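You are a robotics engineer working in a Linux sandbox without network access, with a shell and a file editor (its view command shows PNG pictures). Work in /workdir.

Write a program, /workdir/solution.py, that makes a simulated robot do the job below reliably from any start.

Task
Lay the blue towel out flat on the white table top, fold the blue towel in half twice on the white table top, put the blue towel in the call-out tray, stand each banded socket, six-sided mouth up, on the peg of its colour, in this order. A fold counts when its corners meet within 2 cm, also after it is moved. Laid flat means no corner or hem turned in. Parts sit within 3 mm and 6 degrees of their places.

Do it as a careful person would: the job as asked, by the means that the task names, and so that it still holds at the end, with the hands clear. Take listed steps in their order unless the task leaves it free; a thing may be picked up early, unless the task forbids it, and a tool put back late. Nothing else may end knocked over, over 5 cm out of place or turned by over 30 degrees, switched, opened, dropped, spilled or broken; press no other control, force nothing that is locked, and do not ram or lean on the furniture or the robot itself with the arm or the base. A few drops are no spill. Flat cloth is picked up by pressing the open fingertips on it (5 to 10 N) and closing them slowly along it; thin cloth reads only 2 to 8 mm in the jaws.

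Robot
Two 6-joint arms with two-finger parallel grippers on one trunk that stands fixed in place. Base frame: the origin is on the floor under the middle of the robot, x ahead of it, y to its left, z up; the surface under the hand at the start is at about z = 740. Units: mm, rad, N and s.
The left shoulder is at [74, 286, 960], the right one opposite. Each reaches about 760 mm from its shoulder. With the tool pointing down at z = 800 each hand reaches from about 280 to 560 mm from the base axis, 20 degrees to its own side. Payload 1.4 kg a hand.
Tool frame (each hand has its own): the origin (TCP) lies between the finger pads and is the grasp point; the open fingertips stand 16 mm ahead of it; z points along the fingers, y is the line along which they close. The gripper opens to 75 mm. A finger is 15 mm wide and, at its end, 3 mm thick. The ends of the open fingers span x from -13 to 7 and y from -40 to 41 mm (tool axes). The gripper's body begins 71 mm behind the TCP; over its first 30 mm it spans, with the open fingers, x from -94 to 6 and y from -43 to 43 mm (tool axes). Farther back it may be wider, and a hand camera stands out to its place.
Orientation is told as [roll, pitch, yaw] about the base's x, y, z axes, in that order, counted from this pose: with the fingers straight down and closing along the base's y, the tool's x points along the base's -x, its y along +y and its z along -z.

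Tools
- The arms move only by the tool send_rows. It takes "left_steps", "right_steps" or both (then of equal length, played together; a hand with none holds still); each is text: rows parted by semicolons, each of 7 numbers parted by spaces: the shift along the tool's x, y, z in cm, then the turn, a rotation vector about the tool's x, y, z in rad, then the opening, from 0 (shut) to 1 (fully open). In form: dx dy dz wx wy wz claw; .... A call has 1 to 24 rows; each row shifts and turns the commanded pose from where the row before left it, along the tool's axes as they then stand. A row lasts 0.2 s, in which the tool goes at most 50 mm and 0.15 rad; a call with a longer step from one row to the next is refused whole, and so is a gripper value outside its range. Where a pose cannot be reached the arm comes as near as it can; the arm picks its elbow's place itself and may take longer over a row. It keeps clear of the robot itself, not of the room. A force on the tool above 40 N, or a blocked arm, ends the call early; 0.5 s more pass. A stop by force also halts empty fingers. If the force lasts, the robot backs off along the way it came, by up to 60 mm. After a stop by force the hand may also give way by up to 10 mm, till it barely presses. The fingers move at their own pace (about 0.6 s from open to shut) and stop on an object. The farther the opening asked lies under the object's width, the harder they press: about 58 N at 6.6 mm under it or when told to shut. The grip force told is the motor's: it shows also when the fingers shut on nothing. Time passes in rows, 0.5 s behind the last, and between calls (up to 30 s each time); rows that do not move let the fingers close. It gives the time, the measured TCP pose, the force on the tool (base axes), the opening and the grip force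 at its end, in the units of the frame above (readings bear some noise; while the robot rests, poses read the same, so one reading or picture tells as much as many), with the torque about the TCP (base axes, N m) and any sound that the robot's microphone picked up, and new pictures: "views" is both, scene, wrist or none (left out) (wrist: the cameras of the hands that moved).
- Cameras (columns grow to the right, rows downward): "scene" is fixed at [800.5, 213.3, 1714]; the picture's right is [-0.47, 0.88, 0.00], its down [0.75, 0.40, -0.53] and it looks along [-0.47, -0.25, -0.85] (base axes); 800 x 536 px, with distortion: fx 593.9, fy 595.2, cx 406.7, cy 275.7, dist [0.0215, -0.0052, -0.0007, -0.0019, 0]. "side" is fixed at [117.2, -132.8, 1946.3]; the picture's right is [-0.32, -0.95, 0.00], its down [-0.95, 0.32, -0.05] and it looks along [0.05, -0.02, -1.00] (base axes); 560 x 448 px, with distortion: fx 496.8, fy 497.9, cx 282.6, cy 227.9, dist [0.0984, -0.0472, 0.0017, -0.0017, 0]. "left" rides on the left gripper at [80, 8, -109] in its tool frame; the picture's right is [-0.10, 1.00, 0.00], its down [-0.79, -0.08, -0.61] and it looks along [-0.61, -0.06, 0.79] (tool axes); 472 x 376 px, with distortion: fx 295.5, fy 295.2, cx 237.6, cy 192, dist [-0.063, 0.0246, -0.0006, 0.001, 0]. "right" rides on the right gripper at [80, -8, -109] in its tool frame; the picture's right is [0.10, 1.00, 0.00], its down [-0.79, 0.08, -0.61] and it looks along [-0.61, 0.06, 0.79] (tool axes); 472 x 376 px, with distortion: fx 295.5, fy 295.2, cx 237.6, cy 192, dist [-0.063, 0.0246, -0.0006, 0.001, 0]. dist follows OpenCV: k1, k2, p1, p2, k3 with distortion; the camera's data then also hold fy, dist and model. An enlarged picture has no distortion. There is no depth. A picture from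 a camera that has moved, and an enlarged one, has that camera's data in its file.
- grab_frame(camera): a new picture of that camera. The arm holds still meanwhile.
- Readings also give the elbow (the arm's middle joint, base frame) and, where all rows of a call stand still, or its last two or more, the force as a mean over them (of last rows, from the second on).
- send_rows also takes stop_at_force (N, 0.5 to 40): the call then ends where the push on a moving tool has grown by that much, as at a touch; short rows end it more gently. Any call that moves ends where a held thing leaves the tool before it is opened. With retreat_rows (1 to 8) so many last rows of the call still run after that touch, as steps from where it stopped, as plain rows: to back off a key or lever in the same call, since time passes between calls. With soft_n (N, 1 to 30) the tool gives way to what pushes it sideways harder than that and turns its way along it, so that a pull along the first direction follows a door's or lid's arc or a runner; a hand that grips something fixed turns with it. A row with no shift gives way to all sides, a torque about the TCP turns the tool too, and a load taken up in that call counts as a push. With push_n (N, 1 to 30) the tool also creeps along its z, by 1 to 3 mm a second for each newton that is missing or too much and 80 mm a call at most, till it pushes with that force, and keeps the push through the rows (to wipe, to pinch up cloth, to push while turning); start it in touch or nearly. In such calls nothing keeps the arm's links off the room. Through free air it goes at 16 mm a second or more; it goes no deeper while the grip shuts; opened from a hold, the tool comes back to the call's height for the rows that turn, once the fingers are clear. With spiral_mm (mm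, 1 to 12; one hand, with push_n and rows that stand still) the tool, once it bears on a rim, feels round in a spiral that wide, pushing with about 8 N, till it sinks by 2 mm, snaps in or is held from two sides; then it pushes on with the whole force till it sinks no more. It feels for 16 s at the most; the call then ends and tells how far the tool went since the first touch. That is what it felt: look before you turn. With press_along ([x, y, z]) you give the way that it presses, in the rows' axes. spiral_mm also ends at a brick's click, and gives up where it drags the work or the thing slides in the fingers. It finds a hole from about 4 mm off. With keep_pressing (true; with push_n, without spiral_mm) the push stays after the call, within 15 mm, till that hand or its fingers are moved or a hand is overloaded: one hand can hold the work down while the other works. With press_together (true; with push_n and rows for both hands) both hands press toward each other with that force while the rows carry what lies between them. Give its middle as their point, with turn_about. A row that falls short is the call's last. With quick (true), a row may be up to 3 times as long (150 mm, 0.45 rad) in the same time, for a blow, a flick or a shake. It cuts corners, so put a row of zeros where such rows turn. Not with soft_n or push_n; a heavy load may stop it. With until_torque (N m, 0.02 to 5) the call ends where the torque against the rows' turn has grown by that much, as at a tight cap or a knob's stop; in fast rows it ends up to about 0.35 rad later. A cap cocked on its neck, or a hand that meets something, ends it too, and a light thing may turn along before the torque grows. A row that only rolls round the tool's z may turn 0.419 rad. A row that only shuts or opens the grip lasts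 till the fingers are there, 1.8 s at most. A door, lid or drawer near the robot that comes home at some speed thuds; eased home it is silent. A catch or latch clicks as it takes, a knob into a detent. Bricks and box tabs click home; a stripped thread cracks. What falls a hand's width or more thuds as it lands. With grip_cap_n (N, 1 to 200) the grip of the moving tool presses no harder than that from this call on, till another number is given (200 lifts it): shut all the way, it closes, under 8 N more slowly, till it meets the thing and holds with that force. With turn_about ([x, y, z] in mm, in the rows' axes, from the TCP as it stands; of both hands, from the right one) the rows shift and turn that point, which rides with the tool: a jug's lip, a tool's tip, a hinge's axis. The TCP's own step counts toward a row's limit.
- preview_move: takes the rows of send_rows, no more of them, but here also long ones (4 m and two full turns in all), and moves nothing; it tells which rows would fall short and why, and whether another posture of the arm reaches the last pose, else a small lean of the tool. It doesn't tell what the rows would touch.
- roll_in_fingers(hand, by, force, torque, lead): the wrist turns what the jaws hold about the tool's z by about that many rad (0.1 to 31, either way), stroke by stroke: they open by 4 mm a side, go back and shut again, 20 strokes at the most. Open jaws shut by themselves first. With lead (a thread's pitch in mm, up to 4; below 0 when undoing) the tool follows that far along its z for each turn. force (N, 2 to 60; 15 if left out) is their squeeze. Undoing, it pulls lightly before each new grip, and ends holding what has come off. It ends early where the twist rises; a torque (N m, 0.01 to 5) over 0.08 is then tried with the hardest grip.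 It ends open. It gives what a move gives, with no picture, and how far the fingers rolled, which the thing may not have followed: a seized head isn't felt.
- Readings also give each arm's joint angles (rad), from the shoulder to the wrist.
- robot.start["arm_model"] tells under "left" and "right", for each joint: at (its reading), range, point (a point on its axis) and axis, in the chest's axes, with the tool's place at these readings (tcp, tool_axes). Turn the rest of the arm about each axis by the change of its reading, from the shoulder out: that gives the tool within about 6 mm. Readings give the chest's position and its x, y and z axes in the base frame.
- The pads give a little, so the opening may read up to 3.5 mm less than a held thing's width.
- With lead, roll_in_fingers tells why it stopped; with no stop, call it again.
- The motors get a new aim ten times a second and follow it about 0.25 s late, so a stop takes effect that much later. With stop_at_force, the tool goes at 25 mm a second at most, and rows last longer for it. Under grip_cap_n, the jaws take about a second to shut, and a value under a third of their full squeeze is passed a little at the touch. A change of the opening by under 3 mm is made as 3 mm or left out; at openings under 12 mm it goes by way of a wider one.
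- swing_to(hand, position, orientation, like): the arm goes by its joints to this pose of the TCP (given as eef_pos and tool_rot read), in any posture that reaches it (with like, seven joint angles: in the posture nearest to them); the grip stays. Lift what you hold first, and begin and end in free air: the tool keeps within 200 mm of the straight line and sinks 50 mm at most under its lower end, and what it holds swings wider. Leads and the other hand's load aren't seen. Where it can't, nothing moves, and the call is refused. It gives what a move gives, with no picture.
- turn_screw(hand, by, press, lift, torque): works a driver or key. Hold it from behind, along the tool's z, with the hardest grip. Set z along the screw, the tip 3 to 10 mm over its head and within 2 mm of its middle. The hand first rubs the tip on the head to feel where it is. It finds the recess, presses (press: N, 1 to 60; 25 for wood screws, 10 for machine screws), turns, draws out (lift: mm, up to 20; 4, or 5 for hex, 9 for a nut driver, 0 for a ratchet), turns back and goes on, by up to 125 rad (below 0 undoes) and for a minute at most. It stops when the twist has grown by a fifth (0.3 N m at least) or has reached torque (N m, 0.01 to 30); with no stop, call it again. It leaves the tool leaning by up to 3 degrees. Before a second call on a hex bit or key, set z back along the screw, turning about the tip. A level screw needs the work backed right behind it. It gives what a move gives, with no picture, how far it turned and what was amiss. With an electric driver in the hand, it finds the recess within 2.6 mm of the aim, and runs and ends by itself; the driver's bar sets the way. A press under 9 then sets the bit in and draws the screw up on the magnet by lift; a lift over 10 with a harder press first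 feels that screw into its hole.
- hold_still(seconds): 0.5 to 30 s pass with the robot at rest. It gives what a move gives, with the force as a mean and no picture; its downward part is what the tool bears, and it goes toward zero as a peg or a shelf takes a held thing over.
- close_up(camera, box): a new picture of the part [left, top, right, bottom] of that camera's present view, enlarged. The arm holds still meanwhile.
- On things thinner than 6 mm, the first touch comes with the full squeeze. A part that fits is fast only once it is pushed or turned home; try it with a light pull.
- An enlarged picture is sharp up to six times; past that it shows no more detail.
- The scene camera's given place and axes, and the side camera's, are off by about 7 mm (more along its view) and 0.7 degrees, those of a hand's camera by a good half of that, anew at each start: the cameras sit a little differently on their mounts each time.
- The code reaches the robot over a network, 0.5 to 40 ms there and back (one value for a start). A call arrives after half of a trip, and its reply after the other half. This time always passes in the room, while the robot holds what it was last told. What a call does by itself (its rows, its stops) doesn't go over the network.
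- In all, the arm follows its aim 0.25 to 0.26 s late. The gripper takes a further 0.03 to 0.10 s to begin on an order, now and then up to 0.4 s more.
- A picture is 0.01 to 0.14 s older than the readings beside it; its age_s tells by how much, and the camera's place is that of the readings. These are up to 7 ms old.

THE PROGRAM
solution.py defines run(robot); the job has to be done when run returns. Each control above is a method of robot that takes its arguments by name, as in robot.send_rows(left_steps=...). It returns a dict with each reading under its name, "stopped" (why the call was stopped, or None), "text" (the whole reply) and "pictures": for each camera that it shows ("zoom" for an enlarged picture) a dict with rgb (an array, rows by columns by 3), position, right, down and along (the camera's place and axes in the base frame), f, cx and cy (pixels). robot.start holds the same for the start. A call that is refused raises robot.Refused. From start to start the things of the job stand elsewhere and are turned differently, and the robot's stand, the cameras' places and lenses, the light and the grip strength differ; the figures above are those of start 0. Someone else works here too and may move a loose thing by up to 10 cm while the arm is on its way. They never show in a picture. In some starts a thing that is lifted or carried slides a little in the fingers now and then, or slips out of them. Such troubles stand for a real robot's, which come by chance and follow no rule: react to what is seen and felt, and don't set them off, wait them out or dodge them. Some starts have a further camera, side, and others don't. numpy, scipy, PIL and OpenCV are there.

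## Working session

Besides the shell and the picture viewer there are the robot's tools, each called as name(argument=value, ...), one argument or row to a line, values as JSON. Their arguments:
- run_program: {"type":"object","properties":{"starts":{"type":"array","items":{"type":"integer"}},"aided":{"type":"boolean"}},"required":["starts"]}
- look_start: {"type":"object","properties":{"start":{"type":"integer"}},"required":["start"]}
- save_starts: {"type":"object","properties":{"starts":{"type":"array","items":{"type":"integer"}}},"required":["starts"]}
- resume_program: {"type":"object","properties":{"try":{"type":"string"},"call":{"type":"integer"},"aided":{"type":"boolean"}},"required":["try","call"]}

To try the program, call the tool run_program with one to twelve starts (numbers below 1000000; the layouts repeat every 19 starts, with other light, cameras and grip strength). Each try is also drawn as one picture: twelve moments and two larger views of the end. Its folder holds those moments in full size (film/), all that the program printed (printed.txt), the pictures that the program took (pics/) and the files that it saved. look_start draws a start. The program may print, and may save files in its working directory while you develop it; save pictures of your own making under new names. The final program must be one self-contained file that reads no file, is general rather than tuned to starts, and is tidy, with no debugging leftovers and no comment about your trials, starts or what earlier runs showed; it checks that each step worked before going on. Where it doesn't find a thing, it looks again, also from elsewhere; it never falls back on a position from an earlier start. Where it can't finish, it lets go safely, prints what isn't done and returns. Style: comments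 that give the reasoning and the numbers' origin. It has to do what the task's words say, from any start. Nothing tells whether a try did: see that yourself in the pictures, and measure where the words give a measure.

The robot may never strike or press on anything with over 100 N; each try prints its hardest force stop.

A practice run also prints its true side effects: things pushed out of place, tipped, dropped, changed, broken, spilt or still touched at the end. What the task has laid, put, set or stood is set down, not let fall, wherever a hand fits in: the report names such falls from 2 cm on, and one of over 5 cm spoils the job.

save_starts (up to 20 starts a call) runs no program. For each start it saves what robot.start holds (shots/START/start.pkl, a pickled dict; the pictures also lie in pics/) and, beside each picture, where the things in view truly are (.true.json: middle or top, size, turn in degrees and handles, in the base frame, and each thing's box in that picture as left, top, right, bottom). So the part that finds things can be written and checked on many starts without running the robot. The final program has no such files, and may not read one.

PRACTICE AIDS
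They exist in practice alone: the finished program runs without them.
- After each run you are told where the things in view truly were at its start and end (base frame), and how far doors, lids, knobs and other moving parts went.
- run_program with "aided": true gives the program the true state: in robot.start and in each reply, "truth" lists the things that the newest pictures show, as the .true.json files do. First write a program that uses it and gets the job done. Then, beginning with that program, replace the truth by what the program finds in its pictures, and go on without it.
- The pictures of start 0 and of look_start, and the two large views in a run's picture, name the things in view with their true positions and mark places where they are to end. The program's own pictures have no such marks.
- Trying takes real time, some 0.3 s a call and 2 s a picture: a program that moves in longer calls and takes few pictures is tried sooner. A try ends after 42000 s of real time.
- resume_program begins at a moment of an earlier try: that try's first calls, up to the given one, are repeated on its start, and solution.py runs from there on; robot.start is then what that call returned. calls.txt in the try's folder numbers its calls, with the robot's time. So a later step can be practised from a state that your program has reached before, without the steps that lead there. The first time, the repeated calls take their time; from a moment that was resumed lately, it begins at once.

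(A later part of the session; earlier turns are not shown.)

```bash
cd /workdir; cat src/50_outline.py src/60_towel.py
```

```text
# ----------------------------------------------------------------------------------------------
# The towel's outline on the table
# ----------------------------------------------------------------------------------------------

TOWEL_LONG, TOWEL_SHORT = 432.0, 294.0  # measured on the flat towel
TOWEL_DIAGONAL = np.hypot(TOWEL_LONG, TOWEL_SHORT)
TOWEL_AREA = TOWEL_LONG * TOWEL_SHORT
CLOTH_Z = TABLE_Z + 2.0


def balanced(view, blur):
    """The picture's logarithm, without the colour cast that its grey parts show."""
    light = np.log(cv2.GaussianBlur(view.rgb.astype(np.float32), (0, 0), blur) + 6)
    cast = light - light[..., 2:]
    grey = (np.abs(cast) < [0.35, 0.2, 1]).all(-1) & (light[..., 1] > np.log(50))
    return light - np.median(cast[grey], 0) if grey.any() else light


def blueness(view):
    """About 0.5 on the towel, 0.25 in its sheen and 0 on the table."""
    r, g, b = np.moveaxis(balanced(view, 0.7), -1, 0)
    return np.minimum(0.55 * (b - r), 1.2 * (b - g))


class Corner:
    """A point that juts out of the outline. `trust` tells how much it looks like a true corner."""

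    def __init__(self, point, sides, trust):
        self.point, self.sides, self.trust = point, sides, trust


class Outline:
    """The blue patch nearest to a place, as one view shows it on the table."""

    def __init__(self, view, near, half, tray, least_area=8000.0):
        self.view = view
        self.plan = Plan(at_height(near, CLOTH_Z), half, 1.0)
        points = self.plan.points()
        values = view.sample(points, blueness(view))
        blue = cv2.morphologyEx(np.uint8((np.nan_to_num(values) > 0.17) & ~tray(points)), cv2.MORPH_OPEN, np.ones((3, 3), np.uint8))
        patches = [c[:, 0] for c in cv2.findContours(blue, cv2.RETR_EXTERNAL, cv2.CHAIN_APPROX_NONE)[0]
                   if cv2.contourArea(c) > least_area]
        self.found = bool(patches)
        if not self.found:
            return
        patch = min(patches, key=lambda c: dist(self.plan.place(c), near).min())
        self.mask = cv2.fillPoly(np.zeros_like(blue), [patch], 1)
        self.depths = cv2.distanceTransform(np.pad(self.mask, 1), cv2.DIST_L2, 5)[1:-1, 1:-1]
        self.area = float(self.mask.sum())
        rim = self.plan.place(patch)
        length = np.r_[0, np.cumsum(dist(rim, np.roll(rim, -1, 0)))]
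        closed = np.vstack([rim, rim[:1]])
        self.rim = np.stack([np.interp(np.arange(0, length[-1], 1.05), length, c) for c in closed.T], 1)  # about 1 mm apart
        self.middle = self.plan.place(np.argwhere(self.mask).mean(0)[::-1])

    def depth(self, points):
        """How far inside the outline the points lie."""
        cells = self.plan.cells(points)
        return ndimage.map_coordinates(self.depths, [cells[..., 1], cells[..., 0]], order=1)

    def extreme(self, direction):
        return self.rim[(self.rim @ direction).argmax()]

    def corners(self):
        """A true corner is a sharp right angle between straight hems; the end of a fold seldom is."""
        rim = ndimage.gaussian_filter1d(self.rim, 1.0, axis=0, mode='wrap')
        before, after = np.roll(rim, 22, 0) - rim, np.roll(rim, -22, 0) - rim
        angle = np.arccos(np.clip((before * after).sum(1) / np.linalg.norm(before, axis=1) / np.linalg.norm(after, axis=1), -1, 1))
        tips = np.flatnonzero((angle == ndimage.minimum_filter1d(angle, 35, mode='wrap')) & (angle < 2.5)
                              & (self.depth(rim + (before + after) / 3) > 0.5))
        corners = []
        for tip in tips:
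            lines = [rim[(tip + way * np.arange(5, 36)) % len(rim)] for way in (-1, 1)]
            sides = [unit(line[-8:].mean(0) - line[:8].mean(0)) for line in lines]
            bow = sum(np.cross(line - line.mean(0), side)[:, 2].std() for line, side in zip(lines, sides))
            along = np.linalg.lstsq(np.stack([sides[0], -sides[1]], 1), lines[1].mean(0) - lines[0].mean(0), rcond=None)[0]
            apex = lines[0].mean(0) + along[0] * sides[0]
            blunt = dist(apex, self.rim).min()
            skew = np.degrees(np.arcsin(np.clip(sides[0] @ sides[1], -1, 1)))
            trust = 1 / (1 + (skew / 14) ** 2 + (bow / 1.5) ** 2 + (blunt / 4) ** 2)
            corners.append(Corner(apex if blunt < 4 else rim[tip], sides, trust))
        return corners

    def hem_evidence(self, corner, held):
        """The share of the way from a corner to a held one along which a hem can be followed.

        A hem shows as the outline, or as a thin dark line where it lies on cloth; under cloth it does not show.
        """
        way = unit(at_height(held - corner, 0))
        along, across = np.arange(0, dist(held, corner) - 110), np.arange(-60.0, 61)  # the grip crumples the rest
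        points = corner + along[:, None, None] * way + across[:, None] * np.cross(UP, way)
        light = np.log(10 + np.nan_to_num(self.view.sample(points))[..., 2])
        line = ndimage.gaussian_filter(light, (2.5, 1.5), order=(0, 2))
        depth = self.depth(points)
        grain = np.median(np.abs(line[depth > 5])) + 1e-6 if (depth > 5).any() else 1.0
        shown = np.where(depth > 5, np.clip(line / grain / 3 - 0.7, 0, 1), depth > 0)
        best = np.where(np.abs(across) < 8, 0.0, -np.inf)
        for row in shown[:len(shown) // 4 * 4].reshape(-1, 4, len(across)).mean(1):  # the path may veer by 2 mm in 4
            best = row + ndimage.grey_dilation(best, structure=-0.12 * np.abs(np.arange(-2, 3)))
        return best.max() / (len(along) // 4)

    def sharpest_line(self, corner):
        """The steepest change of brightness, as a share a millimetre, near a corner but farther in than hems may lie.
        Smooth cloth gives 0.01 to 0.02, the edge of a flap 0.04 or more."""
        points = self.plan.points()
        slope = ndimage.gaussian_gradient_magnitude(np.log(10 + np.nan_to_num(self.view.sample(points))[..., 2]), 1.5)
        return np.percentile(np.r_[0, slope[(self.depths > 17) & (dist(points, corner) < 100)]], 99.3)

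    def rectangle(self, along):
        """Where the hems of a four-sided outline meet. The first side runs nearest to `along`, and the
        third corner lies to the left of it."""
        box = at_height(cv2.boxPoints(cv2.minAreaRect(self.rim[:, :2].astype(np.float32))), CLOTH_Z)
        if np.cross(box[1] - box[0], box[2] - box[1])[2] < 0:
            box = box[::-1]
        box = np.roll(box, -np.argmax([unit(b - a) @ along for a, b in zip(box, np.roll(box, -1, 0))]), 0)
        corners = []
        for k, corner in enumerate(box):
            ways = unit(box[k - 1] - corner), unit(box[(k + 1) % 4] - corner)
            u, v = ((self.rim - corner) @ way for way in ways)
            hems = u[(v > 20) & (v < 75) & (u < v)], v[(u > 20) & (u < 75) & (v < u)]
            corners.append(corner + sum(way * (np.median(hem) if len(hem) else 0) for way, hem in zip(ways, hems)))
        return np.array(corners)

    def pinch_spot(self, near, R, opening, inset, free):
        """The spot nearest to a point where both fingertips stand `inset` inside the cloth, or None."""
        spots = Plan(at_height(near, CLOTH_Z), 100, 2.0).points().reshape(-1, 3)
        half = R[:, 1] * (opening + 3) / 2  # a fingertip is 3 mm thick and 15 wide
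        wide = np.cross(R[:, 1], UP) * 7.5
        spots = spots[np.minimum.reduce([self.depth(spots + k * half + j * wide) for k in (-1, 0, 1) for j in (-1, 1)]) >= inset]
        behind = -R[:, 2] * 35 / -R[2, 2]  # where the fingers pass the height of a socket
        spots = spots[np.all([free(spots + k * half + j * behind) for k in (-1, 1) for j in (0, 1)], 0)]
        return spots[dist(spots, near).argmin()] if len(spots) else None

    def as_seen(self, spot, view, clear):
        """Where a hand's camera shows a spot of this outline, or None if the towel has been moved."""
        rim = ndimage.gaussian_filter1d(self.rim, 3.0, axis=0, mode='wrap')
        normals = np.cross(np.roll(rim, -4, 0) - np.roll(rim, 4, 0), UP)[::4]
        rim, normals = rim[::4], normals / np.linalg.norm(normals, axis=1, keepdims=True)
        normals *= np.sign(np.mean(self.depth(rim - 4 * normals) - self.depth(rim + 4 * normals)))
        across = np.arange(-20, 20.1, 0.5)
        lines = rim[:, None] + normals[:, None] * across[:, None]
        shown = clear(lines).all(1) & (dist(rim, view.p) < 2 * (view.p[2] - CLOTH_Z))  # flatter sights are too unsure
        if shown.sum() < 20:
            return None
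        rim, normals = rim[shown], normals[shown]
        profiles = np.nan_to_num(view.sample(lines[shown], blueness(view)))
        offset, fall = peak_of(-ndimage.gaussian_filter1d(profiles, 2.0, order=1, axis=1), across)
        found, nadir = rim + normals * offset[:, None], at_height(view.p, CLOTH_Z)
        spread = np.array([8.0, 8.0, 0.02, 0.012])  # shift, turn, and scale from an error in the camera's height

        def misfit(x):
            placed = spot + (rim - spot) @ rot([0, 0, x[2]]).T + [x[0], x[1], 0]
            return np.r_[((nadir + (placed - nadir) * (1 + x[3]) - found) * normals).sum(1) * (fall > 0.01) / 2, x / spread]

        fit = least_squares(misfit, np.zeros(4), loss='soft_l1', x_scale=spread)
        agree = (np.abs(fit.fun[:-4]) < 2) & (fall > 0.01)
        log('as_seen', fmt(fit.x, 3), len(agree), '%.2f' % agree.mean())
        return spot + [fit.x[0], fit.x[1], 0] if agree.mean() > 0.6 else None


def hanging_cloth(view):
    """The towel's tip is often as pale with sheen as the sky in a window, so pale pixels count only next to deep blue."""
    blue = blueness(view)
    return ndimage.binary_dilation(ndimage.binary_opening(blue > 0.22), iterations=14, mask=blue > 0.11)


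def lowest_point(views, held, clear_of_fingers):
    """The lowest point of the cloth that hangs from `held`, carved from a hand camera's views, or None.

    A single view gives no depth; the cloth is then taken to hang straight under the hand.
    """
    cell = 3.0
    points = Plan(at_height(held, 0), 135, cell).points() + np.arange(held[2] - 545, held[2] - 110, cell)[:, None, None, None] * UP
    cloth, seen = np.ones(points.shape[:-1], bool), 0
    for view in views:
        blue = view.sample(points, ndimage.maximum_filter(np.float32(hanging_cloth(view)), 5))
        clear = clear_of_fingers(view, points)
        cloth &= ~clear | (blue > 0.5)
        seen = seen + clear
    if len(views) == 1:
        cloth &= np.abs((points - held) @ unit(at_height(held - views[0].p, 0))) < 6
    parts, count = ndimage.label(cloth & (seen >= min(len(views), 3)), np.ones((3, 3, 3)))
    if not count:
        return None
    sizes = np.bincount(parts.ravel())
    towel = points[(parts > 0) & (sizes[parts] > 0.1 * sizes[1:].max())]
    bottom = towel[:, 2].min()
    tip = towel[towel[:, 2].argmin()]
    return at_height(towel[(towel[:, 2] < bottom + 20) & (dist(towel, tip) < 25)].mean(0), bottom + cell)


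# ----------------------------------------------------------------------------------------------
# Taking hold of the towel and letting it go
# ----------------------------------------------------------------------------------------------

PINCH_OPENING = 48.0  # the towel is stiff: between fingers much closer than 40 mm it does not buckle up
PINCH_FORCE = 7.0     # the task asks for 5 to 10 N
WIPE_FORCE = 2.5      # enough to draw the whole towel along
INSET = 9.0           # of the fingertips from the outline
HELD = INSET + 1.5 + PINCH_OPENING  # from the hem to where the cloth leaves the inner finger
SET_DOWN = 8.0        # height of the fingers' ends over the cloth's bed when they let go
SLOW = 60.0           # mm/s near things: the arm stops 0.25 s late, and at this pace stays well under 100 N
ARM_GAP = 60.0
FOREARM_HALF = 60.0   # half of the arm's widest link, from pictures
LONGEST_HANG = 500.0  # held this high near a corner, the towel clears the tray and the sockets


class Cloth:
    def __init__(self, shop):
        self.shop, self.rig, self.lane = shop, shop.rig, shop.lane
        self.middle = shop.lane.place(TOWEL_SHORT / 2, 100)

    def survey(self, park=True):
        """The towel's outlines in the fixed cameras, the one seen most from above first. If they miss it, a hand looks too."""
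        rig = self.rig
        if park:
            rig.park()
        for half in (340, 520):
            square = [self.middle + (x, y, 0) for x in (-half, half) for y in (-half, half)]
            outlines = self.outlines_in([rig.look_at(name, square) for name in rig.fixed], half + 100)
            whole = [o for o in outlines if self.in_full_view(o)]
            if whole or not park:
                break
        if park and not outlines:
            outlines = self.outlines_in([self.hover('right', self.middle, aim(heading(self.middle - SHOULDER['right'])), 250)], 400)
        if not outlines:
            raise GiveUp('the towel was not found')
        outlines = sorted(whole or outlines, key=lambda o: -unit(o.view.p - o.middle)[2])
        self.middle = outlines[0].middle
        return outlines

    def outlines_in(self, views, half):
        return [o for o in (Outline(view, self.middle, half, self.shop.rail.covers) for view in views if view) if o.found]

    def in_full_view(self, outline):
        arms = np.vstack([self.rig.body(hand, *self.rig.pose(hand)) for hand in HANDS])
        view, rim = outline.view, outline.rim[::10]
        sights = (rim - view.p) / np.linalg.norm(rim - view.p, axis=1, keepdims=True)
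        return view.shows(rim, 3).all() and np.linalg.norm(np.cross(sights[:, None], arms - view.p), axis=-1).min() > FOREARM_HALF

    def holds(self, hand):
        return self.rig.jaws[hand] == 0 and self.rig.opening(hand) > 0.7  # empty jaws read 0, cloth 1.3 mm or more

    def plan_pinch(self, outline, hand, corner, yaw):
        """Cost, spot and tool axes of the best pinch at a corner, or None if it is out of reach.

        The ridge should run along `yaw`, where the cloth will be pulled taut; it then leaves no pleat.
        """
        rig, best = self.rig, None
        for turn in (0, 0.25, -0.25, 0.5, -0.5, 0.8, -0.8, 1.2, -1.2, 1.57):
            for flip in (0, np.pi):
                cost = 40 * abs(turn) + 8 * flip
                spot = outline.pinch_spot(corner, aim(yaw + turn), PINCH_OPENING, INSET, self.shop.free_for_fingers)
                if spot is None or (best and cost + dist(spot, corner) >= best[0]):
                    continue
                deeper = spot + np.outer(range(0, 41 if chest_gap(spot) < 110 else 1, 10), AHEAD)  # next to the chest, it may have to be
                spot, lean = next(((spot, lean) for spot in deeper
                                   for lean in [rig.least_lean(hand, [spot, spot + 40 * UP], yaw + turn + flip)] if lean is not None), (None, None))
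                if spot is None:
                    continue
                R = aim(yaw + turn + flip, lean)
                cost += dist(spot, corner) + 25 * abs(lean)
                if (best is None or cost < best[0]) and min(rig.arm_gap({hand: (spot + up * UP, R)}) for up in (0, 65, 130)) > ARM_GAP:
                    best = cost, spot, R
        return best

    def hover(self, hand, spot, R, height):
        """Brings the open hand over a spot. Returns its camera's view, or None if it did not get there."""
        rig = self.rig
        rig.jaws[hand] = FULL_OPENING
        over = rig.within_reach(hand, at_height(spot, TABLE_Z) + height * R[:, 2] / R[2, 2], R)
        rig.move({hand: rig.way_to(hand, *over)}, speed=240, rest=1)
        return rig.look(hand) if rig.reached(hand, over[0]) else None

    def aim_at_corner(self, hand, corner, spot, R, opening, inset):
        """The hand's own camera settles the last millimetres. None if the towel no longer lies as it was seen."""
        view = self.hover(hand, spot, R, 65)
        near = view and Outline(view, spot, 130, self.shop.rail.covers, least_area=1200)
        exact = near.pinch_spot(corner, R, opening, inset, self.shop.free_for_fingers) if near and near.found else None
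        pose = exact is not None and self.rig.within_reach(hand, at_height(exact, self.shop.bed(exact)), R, margin=0.04)
        return pose if pose and dist(pose[0], spot) < max(30, 0.65 * opening) else None

    def pinch_corners(self, grips):
        """Takes the cloth at corners: {hand: (corner, spot, axes)}. Where layers lie on each other, it takes a wider and firmer pinch."""
        for opening, inset, force in ((PINCH_OPENING, INSET, PINCH_FORCE), (56.0, 14.0, 10.0), (72.0, 12.0, 15.0)):
            poses = {}
            for hand in [hand for hand in grips if not self.holds(hand)]:
                poses[hand] = self.aim_at_corner(hand, *grips[hand], opening, inset)
                if poses[hand] is None:
                    return False
            if not poses or self.close_on(poses, opening, force):
                return True
        return False

    def aim_at(self, outline, poses, height):
        """Corrects poses on the flat or folded towel by the hands' cameras, which see its hems from `height`.
        None if the towel no longer lies as it was seen."""
        exact = {}
        for hand, (spot, R) in poses.items():
            view = self.hover(hand, spot, R, height / R[2, 2] ** 2)  # a leaning camera sees the table only far ahead
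            spot = view and outline.as_seen(spot, view, lambda points: self.rig.clear_of_fingers(hand, view, points))
            if spot is None:
                return None
            exact[hand] = at_height(spot, TABLE_Z), R
        return exact

    def pressing(self, hands, force):
        down = unit(sum(self.rig.axes(hand).T @ -UP for hand in hands))
        return dict(push_n=force, press_along=down.tolist())

    def slide_jaws(self, hands, opening, force, motion=lambda a, b: np.zeros(6)):
        """Opens or shuts fingertips that press on the cloth, 6 mm a row. `motion` gives the hand's shift
        and turn in the base's axes while the opening goes from a to b."""
        rig = self.rig
        rig.jaws.update({hand: opening for hand in hands})
        for _ in range(5):  # a ridge that buckles between the fingers can pass for a loss and end the call
            now = max(rig.opening(hand) for hand in hands)
            openings = np.r_[np.linspace(now, opening, int(abs(opening - now) / 6) + 2), [opening] * 3]
            rows = {hand: [] for hand in hands}
            for hand in hands:
                R = rig.axes(hand)
                for a, b in zip(openings, openings[1:]):
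                    shift, turn = np.split(motion(a, b), 2)
                    rows[hand].append(np.r_[R.T @ shift / 10, R.T @ turn, a / FULL_OPENING])  # the arm lags the jaws by a row
                    R = rot(turn) @ R
            if LOST not in (rig.send(rows, **self.pressing(hands, force)) or ''):
                break

    def touch_down(self, poses, opening, force, thick=2.0):
        rig, hands = self.rig, list(poses)
        rig.jaws.update({hand: opening for hand in hands})
        for height, speed in ((45, 150), (thick + 12, SLOW), (thick + 5, SLOW)):  # each step makes good what the last one fell short of
            goals = {hand: [(spot + height * UP, R)] for hand, (spot, R) in poses.items()}
            if rig.move(goals, speed=speed) or not all(rig.reached(hand, goals[hand][0][0]) for hand in hands):
                return False
        for hand in hands:
            rig.set_jaws(hand, [opening] * 8, **self.pressing([hand], force))
        return True

    def close_on(self, poses, opening=PINCH_OPENING, force=PINCH_FORCE, thick=2.0, **motion):
        if not self.touch_down(poses, opening, force, thick):
            return False
        rig = self.rig
        self.slide_jaws(list(poses), 0, force, **motion)
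        return self.carry({hand: [(at_height(rig.tip(hand), spot[2] + 25 + thick), rig.axes(hand) if motion else R)]
                           for hand, (spot, R) in poses.items()}, speed=100)

    def carry(self, paths, **options):
        """Moves hands that hold cloth. Tells whether they got there and all still hold it."""
        for attempt in range(6):
            stopped = self.rig.move(paths, **options)
            if not (stopped and (LOST in stopped or stopped == FELL_SHORT and attempt < 2) and all(map(self.holds, paths))):
                break
            # A ridge that settles in the jaws can pass for a loss and end the call; go on from there.
            passed = min(np.linalg.norm([pose[0] - self.rig.tip(hand) for pose in path], axis=1).argmin() for hand, path in paths.items())
            paths = {hand: path[passed:] for hand, path in paths.items()}
        return not stopped and all(map(self.holds, paths))

    def let_go(self, hands, along=np.zeros(3), opening=PINCH_OPENING):
        """Opens the fingers. Moving by half the opening meanwhile keeps the trailing finger at rest;
        a tilted hand also rises, or its lower finger would sink onto the cloth and drag it."""
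        rig = self.rig
        rig.jaws.update({hand: opening for hand in hands})
        rig.move({hand: [(rig.tip(hand) + (along + abs(rig.axes(hand)[2, 1]) * UP) * opening / 2, rig.axes(hand))] for hand in hands}, speed=SLOW, rest=2)
        rig.shift(hands, UP * 50, speed=120)

    def back_off(self, hand):
        """Opens the fingers and draws them out of the cloth the way they point."""
        self.rig.set_jaws(hand, [30] * 2)
        self.rig.shift(hand, -90 * self.rig.axes(hand)[:, 2], speed=120)

    def wipe(self, steps):
        """Both hands press lightly on the near corners and draw them toward the robot and apart.

        A step is (toward, apart, opening). Pressing harder, the fingertips would stick to the table.
        """
        rig, lane = self.rig, self.lane
        rig.jaws.update({hand: steps[-1][2] for hand in HANDS})
        rig.send({hand: [np.r_[rig.axes(hand).T @ (way * apart * lane.side - near * lane.out) / 10, 0, 0, 0, gap / FULL_OPENING]
                         for near, apart, gap in steps] for hand, way in zip(HANDS, (-1, 1))}, **self.pressing(HANDS, WIPE_FORCE))
        rig.move({hand: [(rig.tip(hand) + by, rig.axes(hand)) for by in (20 * UP, 60 * UP + 20 * lane.out)] for hand in HANDS}, speed=120)

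    def put_down(self):
        """Draws whatever is still held onto the lane in a line, so that nothing falls and no heap forms."""
        rig, lane = self.rig, self.lane
        if all(map(self.holds, HANDS)) and np.linalg.norm(rig.tip('left') - rig.tip('right')) < 220:  # too close to move side by side
            self.back_off('left')
        hands = [hand for hand in HANDS if self.holds(hand)]
        rig.park([hand for hand in HANDS if hand not in hands])
        for _ in range(2 if hands else 0):
            paths = {}
            for hand in hands:
                tip, way = rig.tip(hand), []
                if tip[2] > TABLE_Z + 60 or lane.gap(tip) > 30:
                    side = np.clip((tip - lane.origin) @ lane.side, 15, TOWEL_LONG)
                    first, last = (side, side) if len(hands) == 2 else (60, 400) if hand == 'right' else (120, 15)
                    high = np.clip(tip[2] - TABLE_Z, 220 if lane.gap(tip) < 30 else LONGEST_HANG, LONGEST_HANG)
                    way = [at_height(tip, TABLE_Z + high), lane.place(240, first, high), lane.place(240, first, min(high, 380))]
                    tip = lane.place(60, last)
                paths[hand] = rig.carry_poses(hand, way + [at_height(tip, CLOTH_Z + 2 * SET_DOWN)], yaw_of(rig.axes(hand)))
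            if self.carry(paths, speed=150) or all(rig.tip(hand)[2] < TABLE_Z + 60 for hand in hands if self.holds(hand)):
                break
        if hands:
            self.let_go(hands)
            self.middle = lane.place(TOWEL_SHORT / 2, TOWEL_LONG / 2)

    def hem_poses(self, span, way, left_way=None):
        """Poses that lead the hem between the hands along (out, up) over the lane; the left end may lag."""
        rig, lane, inset = self.rig, self.lane, 15.0
        line = rig.tip('right') - rig.tip('left')
        turn = wrap(heading(lane.side) - heading(line)) if dist(line, [0, 0]) > 150 else 0.0
        left_way = left_way or way
        sides = np.sqrt(span ** 2 - (np.subtract(way, left_way) ** 2).sum(1))
        return {'left': rig.carry_poses('left', [lane.place(out, inset, up) for out, up in left_way], heading(lane.side)),
                'right': rig.carry_poses('right', [lane.place(out, inset + side, up) for (out, up), side in zip(way, sides)],
                                         yaw_of(rig.axes('right')) + turn)}
```

```bash
cd /workdir; cat src/62_lay.py
```

```text
# ----------------------------------------------------------------------------------------------
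# Laying the towel out flat
# ----------------------------------------------------------------------------------------------

BITE = 18.0      # how far over its tip a hanging corner is taken
JAMMED = 8.0     # the jaws read no more than this on thin cloth (task)
TIP_Z = 1030.0   # just over the shoulders, where level fingers reach freely
HANG_Z = 1500.0  # from here the longest hang ends at TIP_Z
GRIP_INSET = 19.0  # from a side hem to the middle of the pinch
LONGEST_HEM_SPAN = TOWEL_LONG - 4  # hands that stand farther apart hold a diagonal
CURLED, TURNED_IN = 8.0, 12.5  # by how much a corner falls short of the hems' crossing; the least that folds over is 15 mm
CLEAR_FACE = 5.0  # a smaller difference between the diagonals can come from how the towel was laid
DROP = TOWEL_SHORT - HELD  # how far the towel hangs under a pinched long hem


class Laying(Cloth):
    """Hangs the towel from a long hem and draws it onto the table, till it lies flat.

    What hung lowest comes to lie cleanly. So the towel is first drawn outward, which leaves
    clean corners on the near side, and then by those toward the robot.
    """

    def __init__(self, shop):
        super().__init__(shop)
        self.known_corner = None
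        self.random = np.random.default_rng(0)  # varies the choice of corner, so that a failure is not repeated

    def lay_out(self, anew):
        """Returns the flat towel's outline. With `anew`, it is not left as it lies even if that is flat."""
        lane, tries, last, area, face = self.lane, 0, None, 0.0, None
        while not self.shop.out_of_time(0.7):  # the rest of the time is for folding and for the sockets
            outlines = self.survey()
            outline, gain = outlines[0], outlines[0].area / TOWEL_AREA - area
            area += gain
            box, short_by, blunt = self.flaws(outline)
            if area > 0.93:
                face = self.face_sign(outline) + (face or 0) / 2  # earlier looks count too, for a single one can be unclear
            turn_over = face is not None and face < CLEAR_FACE and not self.shop.out_of_time(0.5)
            log('flat? short by %s area %.3f blunt %s turn %s' % (fmt(short_by), area, fmt(blunt), turn_over))
            keep = not (anew or turn_over)
            if keep and self.is_flat(outline, TURNED_IN if last == 'pressed' else CURLED):
                return outline
            if keep and last != 'pressed' and self.is_flat(outline, 25):
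                for k in np.flatnonzero(blunt >= CURLED):
                    self.press_corner(outline, box[k], unit(unit(box[k - 1] - box[k]) + unit(box[k - 3] - box[k])))
                last = 'pressed'
                continue
            anew, far_good = False, abs(short_by[2]) < 13 and blunt[2:].max() < 17
            ends = [outline.extreme(-lane.out + way * lane.side) for way in (-1, 1)]
            if far_good and not turn_over and area > 0.86 and (last == 'inward' or last == 'wiped' and gain > 0.01):
                self.smooth_near_hem(outline, ends)
                last = 'wiped'
                continue
            open_enough = (area > 0.55 and dist(*ends) > 0.72 * TOWEL_LONG
                           or last == 'outward' and area > 0.45 and dist(*ends) > 0.88 * TOWEL_LONG)
            grips = [self.plan_pinch(outline, hand, end, heading(ends[1] - ends[0])) for hand, end in zip(HANDS, ends)] \
                if open_enough and tries < 3 else [None]
            if all(grips):
                corners = self.likely_corners(outlines)
                sharp = all(any(dist(c.point, end) < 12 and c.trust > 0.2 for c in corners) for end in ends)
                log('near hem', fmt(ends), '%.0f' % dist(*ends), last, sharp)
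                span = self.pinch_corners({hand: (end, *grip[1:]) for hand, end, grip in zip(HANDS, ends, grips)}) \
                    and self.hang(DROP + 70, taut=abs(dist(*ends) - TOWEL_LONG) < 8)
                whole_hem = span and abs(span + 2 * GRIP_INSET - TOWEL_LONG) < 25
                tries += 0.3 if whole_hem else 1
                inward = whole_hem and not turn_over and (last == 'outward' or last == 'wiped' and sharp and far_good)
            else:
                tries, inward, face = 0, False, None
                span = self.take_any_corner(outlines) and self.take_lowest_corner() and self.take_long_hem()
            last = 'inward' if inward else 'outward'
            log('LAY', last, span)
            if not (span and (self.lay_inward(span) if inward else self.lay_outward(span))):
                last = face = None
                self.put_down()
            elif not inward and face is not None:  # laying it outward turns the towel over
                face = -face
        raise GiveUp('the towel would not lie flat')

    def face_sign(self, outline):
        """By how much the diagonal from the near left corner is the longer one; this tells which face is up.

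        The towel's weave makes one diagonal 5 to 25 mm shorter, and its corners curl once they have been creased.
        The near left corner ends on top of the packet, so it must not be one of these.
        """
        box = outline.rectangle(self.lane.side)
        from_left, from_right = (np.ptp(outline.rim @ unit(box[k + 2] - box[k])) for k in (0, 1))
        log('diagonals %.1f' % (from_left - from_right))
        return from_left - from_right

    def flaws(self, outline):
        """The corners from the near left on, how short the sides are and how blunt the corners.
        A hem turned in makes a side short, a corner turned in leaves it blunt."""
        box = outline.rectangle(self.lane.side)
        return box, np.tile([TOWEL_LONG, TOWEL_SHORT], 2) - dist(box, np.roll(box, -1, 0)), dist(box[:, None], outline.rim).min(1)

    def is_flat(self, outline, bluntest=TURNED_IN):
        _, short_by, blunt = self.flaws(outline)
        return outline.area > 0.975 * TOWEL_AREA and np.abs(short_by).max() < 10 and blunt.max() < bluntest

    def press_corner(self, outline, corner, inward):
        """A corner that was creased stands up. The shut fingers find the cloth's height, skim out over the corner and press it down."""
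        rig, first, last = self.rig, corner + 40 * inward, corner + 6 * inward
        choices = [(abs(lean) + abs(turn) / 2, hand, aim(yaw, lean)) for hand in HANDS for turn in (0, 0.5, -0.5, 1.0, -1.0)
                   for yaw in heading(inward) + turn + np.array([-0.5, 0.5]) * np.pi
                   for lean in [rig.least_lean(hand, [first, last, first + 100 * UP], yaw)] if lean is not None]
        if not (choices and self.shop.free_for_fingers(np.array([first, last])).all()):
            return
        _, hand, R = min(choices, key=lambda choice: choice[0])
        exact = self.aim_at(outline, {hand: (first, R)}, 100)
        if exact and self.touch_down(exact, 0.0, WIPE_FORCE):
            tip = rig.tip(hand) + 6 * UP
            rig.move({hand: [(tip, R), (tip + last - first, R)]}, speed=SLOW)
            rig.set_jaws(hand, [0] * 10, **self.pressing([hand], PINCH_FORCE))
            rig.shift(hand, 50 * UP, speed=120)
        log('pressed corner', hand, fmt(corner))
        rig.park([hand])

    def smooth_near_hem(self, outline, ends):
        """Wipes out what the pinches have left of their ridges. Near the chest, the fingers tilt to stay clear of it."""
        rig, lane, poses = self.rig, self.lane, {}
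        room = np.clip(min(self.shop.edge.depth(ends).min() - 10, ((ends - lane.origin) @ lane.out).min() + 12), 0, 35)
        for hand, end in zip(HANDS, ends):
            spot = outline.pinch_spot(end, aim(heading(lane.side)), 0, INSET, self.shop.free_for_fingers)
            if spot is None:
                return
            axes = [trailing(aim(heading(lane.side), lean), lane.out, tilt) for lean in np.arange(0, 0.85, 0.1) for tilt in (0, 0.2, 0.4, 0.6)]
            R = next((R for R in axes if all(rig.room(hand, spot - step * lane.out, R) > 0.06 for step in (0, room))), None)
            poses[hand] = None if R is None else self.aim_at_corner(hand, end, spot, R, 0, INSET - 2)
            if poses[hand] is None:
                return
        if self.touch_down(poses, 0.0, WIPE_FORCE):
            self.wipe([(room / 8, 2.5, 0)] * 8)

    def likely_corners(self, outlines):
        """The first outline's corners. One that lies on the table is in the same place in all views."""
        corners = outlines[0].corners()
        for other in outlines[1:]:
            seconds = other.corners()
            for corner in corners:
                same = [c.trust for c in seconds if dist(c.point, corner.point) < 12]
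                corner.trust = (corner.trust + max(same, default=0.0)) / 2
        return corners

    def take_any_corner(self, outlines):
        """The right hand pinches what looks most like a corner; the nearer it is, the longer the towel hangs.

        What it cannot reach, the left hand takes, so as to put it down in the lane.
        """
        outline, corners = outlines[0], self.likely_corners(outlines)
        for hand in ('right', 'left'):
            choices = []
            for corner in corners:
                grip = self.plan_pinch(outline, hand, corner.point, heading(corner.point - outline.middle) + np.pi / 2)
                if grip:
                    known = self.known_corner is not None and dist(corner.point, self.known_corner) < 65
                    worth = corner.trust + known + dist(corner.point, outline.middle) / 300 - grip[0] / 200 + self.random.uniform(0, 0.2)
                    choices.append((worth, corner.point, *grip[1:]))
            if choices:
                self.known_corner = None
                return self.pinch_corners({hand: max(choices, key=lambda choice: choice[0])[1:]}) and hand == 'right'
        return False

    def hanging_place(self):
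        """A spot over the lane that is far enough from both shoulders for level fingers."""
        spots = np.array([self.lane.place(out, side) for out in range(100, 300, 20) for side in range(0, 400, 20)])
        cost = (np.abs(dist(spots, SHOULDER['left']) - 590) + 2 * np.maximum(320 - dist(spots, SHOULDER['right']), 0)
                + 2 * np.maximum(dist(spots, SHOULDER['right']) - 400, 0) + np.maximum(150 - self.shop.gap(spots), 0))
        return spots[cost.argmin()]

    def take_lowest_corner(self):
        """Wherever the towel hangs from, its lowest point is a corner. The left hand takes that in the air."""
        rig, place = self.rig, self.hanging_place()
        yaw = heading(place - SHOULDER['right'])
        clear = 200 if self.lane.gap(rig.tip('right')) < 30 else LONGEST_HANG
        if not self.carry({'right': [rig.within_reach('right', at_height(rig.tip('right'), TABLE_Z + clear), rig.axes('right')),
                                     (at_height(place, max(1200, TABLE_Z + clear)), aim(yaw, 1.1)), (at_height(place, HANG_Z), aim(yaw, 1.95))]}, speed=200):
            return False
        yaw, lowest = heading(place - SHOULDER['left']), at_height(place, TIP_Z)
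        for twist in (0.7, -1.4, 1.05, 0):
            rig.jaws['left'] = FULL_OPENING
            held, views = rig.tip('right'), []
            for turn, back in ((0, 220), (-0.6, 190), (0.5, 190), (0, 90)):
                lean = 1.5 if back > 100 else 1.6 + max(lowest[2] - 1020, 0) / 550
                R = aim(yaw + (-0.1 if turn > 0 else turn), lean)  # facing it from the right, the wrist would meet the post
                rig.move({'left': rig.way_to('left', lowest - back * aim(yaw + turn, lean)[:, 2], R)}, speed=240, rest=1)
                views.append(rig.look('left'))
                if turn >= 0:
                    lowest = lowest_point(views, held, lambda view, points: rig.clear_of_fingers('left', view, points))
                if not self.holds('right'):
                    return False
                too_high = 200 if lowest is None else min(lowest[2] - TIP_Z, 200)
                if too_high > 90 and held[2] > HANG_Z - 30:  # a short hang is lowered to the left hand
                    self.carry({'right': [(held - too_high * UP, rig.axes('right'))]}, speed=150)
                    lowest = at_height(place, TIP_Z)
                    break
                if lowest is None:
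                    return False
            else:
                log('lowest', fmt(lowest)); true_corners()
                rig.go('left', lowest + BITE * UP + 26 * R[:, 2], R, speed=100, rest=1)
                rig.set_jaws('left', [50, 25, 0, 0, 0])
                if self.holds('left') and rig.opening('left') < JAMMED:
                    return True
                # A corner that shows its face meets the jaws with its hems, and jams or springs out. So the towel is turned.
                rig.set_jaws('left', [FULL_OPENING] * 3)
                rig.shift('left', -160 * R[:, 2], speed=120)
                self.carry({'right': [(rig.tip('right'), rot(twist * UP) @ rig.axes('right'))]})
        return False

    def take_long_hem(self):
        """The left hand keeps its corner while the right one moves to the other end of its long hem.

        Held by a diagonal, the towel lies down as two triangles. The long hem must be the upper
        one's, since what lies on a hem stays draped over it when it is lifted; laying the towel
        outward instead puts the other triangle on top. Returns the hands' span.
        """
        rig, lane = self.rig, self.lane
        span = self.hang(DROP + 100)
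        for _ in range(3):
            # Under a diagonal the side corners hang 170 to 250 mm deep.
            if not (span and self.carry(self.hem_poses(span, [(lane.depth, 290), (lane.depth, 255), (lane.depth - 150, 170), (60, 30), (40, 20)]), speed=130)):
                return None
            self.middle = lane.place(TOWEL_SHORT / 2, span / 2)
            outline, corner = self.free_hem_end(rig.tip('right'), 0.8)
            if corner is None and outline.area > 0.65 * TOWEL_AREA:  # it was the hem already
                return self.hang(DROP + 130)
            if corner is None and span > 330:
                if not (self.carry(self.hem_poses(span, [(60, 200), (15, 290)]), speed=170)
                        and self.carry(self.hem_poses(span, [(15, 255), (170, 165), (300, 30), (320, 20)],
                                                      [(15, 255), (110, 190), (150, 110), (150, 100)]), speed=130)):
                    return None
                released = rig.tip('right')
                self.let_go(['right'])
                rig.park(['right'])
                outline, corner = self.free_hem_end(released, 0.5)
            else:
                self.let_go(['right'])
            grip = corner is not None and self.plan_pinch(outline, 'right', corner, heading(corner - rig.tip('left')))
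            if not (grip and self.pinch_corners({'right': (corner, *grip[1:])})):
                break
            span = self.hang(DROP + 130)
            if not span or span < LONGEST_HEM_SPAN:
                return span
        else:
            return None
        # The kept corner is a true one. Hung from that next time, the towel comes down by a diagonal.
        if self.carry({'left': rig.carry_poses('left', [lane.place(70, 0, 2 * SET_DOWN)], heading(lane.side))}, speed=100):
            self.known_corner = rig.tip('left')
            self.let_go(['left'])
        return None

    def free_hem_end(self, other, evidence):
        """An outline and a corner in it, away from the `other` one, from which a long hem runs uncovered to the left hand."""
        held = self.rig.tip('left')
        outlines = self.survey(park=False)
        choices = [(outline.hem_evidence(corner.point, held), corner.trust, outline, corner.point)
                   for outline in outlines for corner in outline.corners()
                   if 0.75 < np.linalg.norm(corner.point - held) / TOWEL_LONG < 1.03 and dist(corner.point, other) > 150]
        log('hem ends', ' '.join('%s %.2f %.2f' % (fmt(c[3]), c[0], c[1]) for c in choices))
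        choices = [choice for choice in choices if choice[0] > evidence]
        return max(choices, key=lambda choice: choice[0] + choice[1] / 2)[2:] if choices else (outlines[0], None)

    def hang(self, up, taut=False):
        """Lifts the towel between the hands and pulls it taut. Returns their span, or None if it slipped."""
        rig = self.rig
        span = np.linalg.norm(rig.tip('right') - rig.tip('left')) - (0 if taut else 10)
        ends = self.hem_poses(span, [(150, up)])
        rise = max(TABLE_Z + 190 - min(rig.tip(hand)[2] for hand in HANDS), 0)
        if not self.carry({hand: [rig.within_reach(hand, rig.tip(hand) + rise * UP, rig.axes(hand))] + ends[hand] for hand in HANDS}, speed=170):
            return None
        if not all(rig.reached(hand, ends[hand][0][0]) for hand in HANDS) and not self.carry(ends):
            return None
        span = span if taut else self.stretch()
        log('span', span); rig.look('scene'); true_corners()
        return span

    def stretch(self):
        """The right hand creeps away till the cloth is taut. The push is told beyond the joints'
        friction, which would set off a stop by force at once."""
        rig, span = self.rig, 0.0
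        while all(map(self.holds, HANDS)):
            line = rig.tip('right') - rig.tip('left')
            if np.linalg.norm(line) < span + 12 or np.linalg.norm(line) > TOWEL_DIAGONAL:
                return np.linalg.norm(line) - 12  # this much the pull has stretched it
            span = np.linalg.norm(line)
            rig.set_jaws('right', [0] * 12, push_n=4.0, press_along=(rig.axes('right').T @ unit(line)).tolist())
        return None

    def lay_outward(self, span):
        """The lower hem meets the table on a gentle slope, which turns it backward wherever it hangs
        between 170 and 260 mm deep. How the held hem lands does not matter."""
        last = min(self.lane.depth - 40, 290)
        if not self.carry(self.hem_poses(span, [(10, 310), (10, 265), (145, 170), (last, 75), (last - 40, 20)]), speed=130):
            return False
        self.let_go(HANDS)
        self.middle = self.lane.place(TOWEL_SHORT / 2, span / 2)
        return True

    def lay_inward(self, span):
        """Draws the towel toward the robot. The hem hangs over the pinch's ridge like a flap; sinking
        a little backward at the end turns it forward, under the leading fingertips."""
        first = self.lane.depth
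        last = max(first - 290, 90)  # the near hem ends 90 mm nearer than this
        touch = first - last - 190  # the rest of the way lays the hanging length down
        way = [(first, DROP + 40), (first, DROP + 18), (first - touch, DROP - 30), (last + 40, 62), (last, 50)]
        if not self.carry(self.hem_poses(span, way), speed=130):
            return False
        down = self.hem_poses(span, [(last + 15, SET_DOWN)])
        for hand, [(tip, R)] in down.items():  # the leading fingertip goes a little lower, so that it surely draws the hem
            lean = self.rig.least_lean(hand, [tip, tip - 50 * self.lane.out], yaw_of(R))
            down[hand] = [(tip, R if lean is None else trailing(aim(yaw_of(R), lean), -self.lane.out, 0.07))]
        if not self.carry(down, speed=SLOW):
            return False
        # The fingertips press on the cloth and open, the trailing ones at rest; then they wipe the ridge flat.
        opening = PINCH_OPENING + 8
        self.rig.set_jaws(HANDS, [0] * 8, **self.pressing(HANDS, WIPE_FORCE + 0.5))
        self.wipe([(opening / 16, 0, opening * k / 8) for k in range(1, 9)] + [(5, 1.5, opening)] * 8)
        self.middle = self.lane.place(TOWEL_SHORT / 2, span / 2)
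        return True
```

```bash
cd /workdir/dev; python3 lay4.py 126 50 47 48 40 42 2>&1 | fold -w 230; cat lay4.py | head -40
```

```text
40: -18 Ao40 Ao45 oX45 Ao58 i90(gF 1,66,60,4 1,5,5,6) o49 oX49 Ao65 i84 o66 i89(gF 0,61,63,24 2,1,2,2) o67 i84 o67 i90(gF -2,1,-1,2 1,1,112,2) o67 i85 o67 i88(gF -1,61,64,27 5,1,2,2) Ao47 Ao55 o57 i91(BF -1,1,2,3 4,1,105,5) o62 i8
6(gF 2,86,63,2 1,1,3,2) o59 i83 o52 i90(gF -2,-2,3,3 4,1,115,3) Ao57 i86(gF 18,37,32,49 4,1,20,7) o52 i90(BF 0,64,69,5 0,1,1,6) o62 i91(gF 0,-4,-1,7 2,3,108,2) o58
42: -20 oX20 oX20 oX20 oX20 oX20 oX20 oX20 oX20 oX20 oX20 oX20 oX20 oX20 Ao57 i91(BF -6,5,12,50 9,1,15,5) w91(BF -7,5,12,50 10,1,16,6) o48 i86(gF 4,17,32,67 1,1,17,7) o42 Ao34 Ao61 oX61 oX61 oX61 AoX25 Ao27 oX28 oX28 oX28 oX28 oX2
8 oX28 oX28 oX28 oX28 oX28 oX28 oX28 oX28 oX28 oX28 oX28 oX28 oX28 AoX48 Ao36 Ao24 AoX26 Ao57 oX57 oX57 oX57 oX57 o56 i91(gF 4,50,58,6 0,16,7,8) o61 oX61 oX61 Ao44
47: -19 Ao72 i30 Ao60 o64 i98(gT 0,4,8,10 7,4,6,23) o67 o56 o58 o56 o54 o55 AoX40 oX40 AoX48 oX49 Ao64 i100(gT -1,-2,5,1 2,0,4,11) o73 o77 o69 o76 o69 o68 o69 o70 o67 o69 AoX35 Ao35 AoX33 Ao54 i57 o39 Ao64 o72
48: -21 Ao64 i89(BF 8,7,-6,52 3,3,4,5) w93(BF -3,4,-6,36 4,3,4,3) w93(BF -4,4,-5,34 4,4,5,3) i93(BT -5,7,-7,34 4,6,5,3) o63 i101(gF -6,2,-7,1 0,4,4,4) S1 -53 AoX27 AoX35 AoX42 AoX50 Ao70 i100(gT -2,4,3,5 0,4,5,0) o69 o64 o69 o69 o
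69 o75 o70 Ao68 i92(BF 8,29,-3,37 18,5,6,4) w98(BT -4,7,-3,21 27,3,7,4) o53 i95(gF -8,33,-2,8 0,6,3,16) w98(gF -4,19,-2,8 1,3,3,16) w99(gF -6,14,-2,10 1,4,3,13) w100(gF -7,9,-2,8 1,4,3,15) p100(gF -6,9,-2,6 1,4,3,16) o57 i99(BF 0,
14,-3,5 3,11,2,1) w99(BF -4,16,-2,3 1,7,2,1) i86(BF -9,78,5,24 1,1,7,6) o56 i86(gF -5,70,-4,31 1,0,10,9) w90(gF -13,55,-4,26 1,1,7,12) w90(gF -13,54,-3,28 0,0,7,12) o55 i89(BF -7,36,-4,33 12,9,2,8) w91(BF -1,16,-1,36 13,4,1,9) w93
(BF -3,12,-2,34 13,2,1,8) w93(BF -2,11,-1,35 11,2,1,7) i90(BF -2,30,-1,33 13,2,2,7) w93(BF 0,10,-1,22 18,2,1,7) w93(BF -2,10,0,24 18,1,0,8)
50: -18 AoX32 AoX34 AoX30 Ao63 i101(gT -1,0,1,0 0,1,3,2) o76 o76 o76 o76 o76 o70 o68 o48 o29 AoX31 AoX38 Ao53 Ao64 i100(BT -4,1,5,-1 2,2,8,2) o69 i100(gF -1,2,-1,0 0,3,3,3) S1 S2 -28 AoX36 Ao67 i99(gF 3,7,-3,2 1,4,5,8) p99(gF 3,7,
-3,2 1,3,5,7) S1 S2 -27 AoX18 AoX32
"""one line a start: each lay's kind and the area that it left; near flat also true face (g/B), believed turn, flaws"""
import sys, glob, re, pickle, numpy as np
for d in sorted(glob.glob('/workdir/runs/%s_start*' % sys.argv[1]), key=lambda d: int(d.split('start')[1])):
    if len(sys.argv) > 2 and d.split('start')[1] not in sys.argv[2:]: continue
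    L = open(d + '/log.txt').read().split('\n'); kind = '-'; out = []; air = ''
    lane = pickle.load(open(d + '/state.pkl', 'rb'))['lane']; A = np.array([lane['side'], lane['out']])
    for i, l in enumerate(L):
        if l.startswith('     towel'): c = np.array(eval(l.split()[1]), float)
        if l.startswith('lowest'): air = 'A'
        if l.startswith('LAY'): kind = air + l.split()[1][0] + ('X' if l.split()[2] in ('None', 'False') else ''); air = ''
        if l.startswith('pressed corner'): kind = 'p'
        if l.startswith('RES state'): out.append('S' + l[9]); kind = '-'
        if l.startswith('flat?'):
            a = l.split(); s = '%s%.0f' % (kind, 100 * float(a[5]))
            if float(a[5]) > 0.85:
                nl = int(np.argmax(((c - c.mean(0)) @ A.T) @ (-1, -1)))
                s += '(%s%s %s %s)' % ('gB'[nl % 2], {'True': 'T', 'False': 'F', 'None': '?'}[a[9]], a[3][1:-1], a[7][1:-1])
            out.append(s); kind = 'w'
    print(d.split('start')[1] + ':', ' '.join(out))
```

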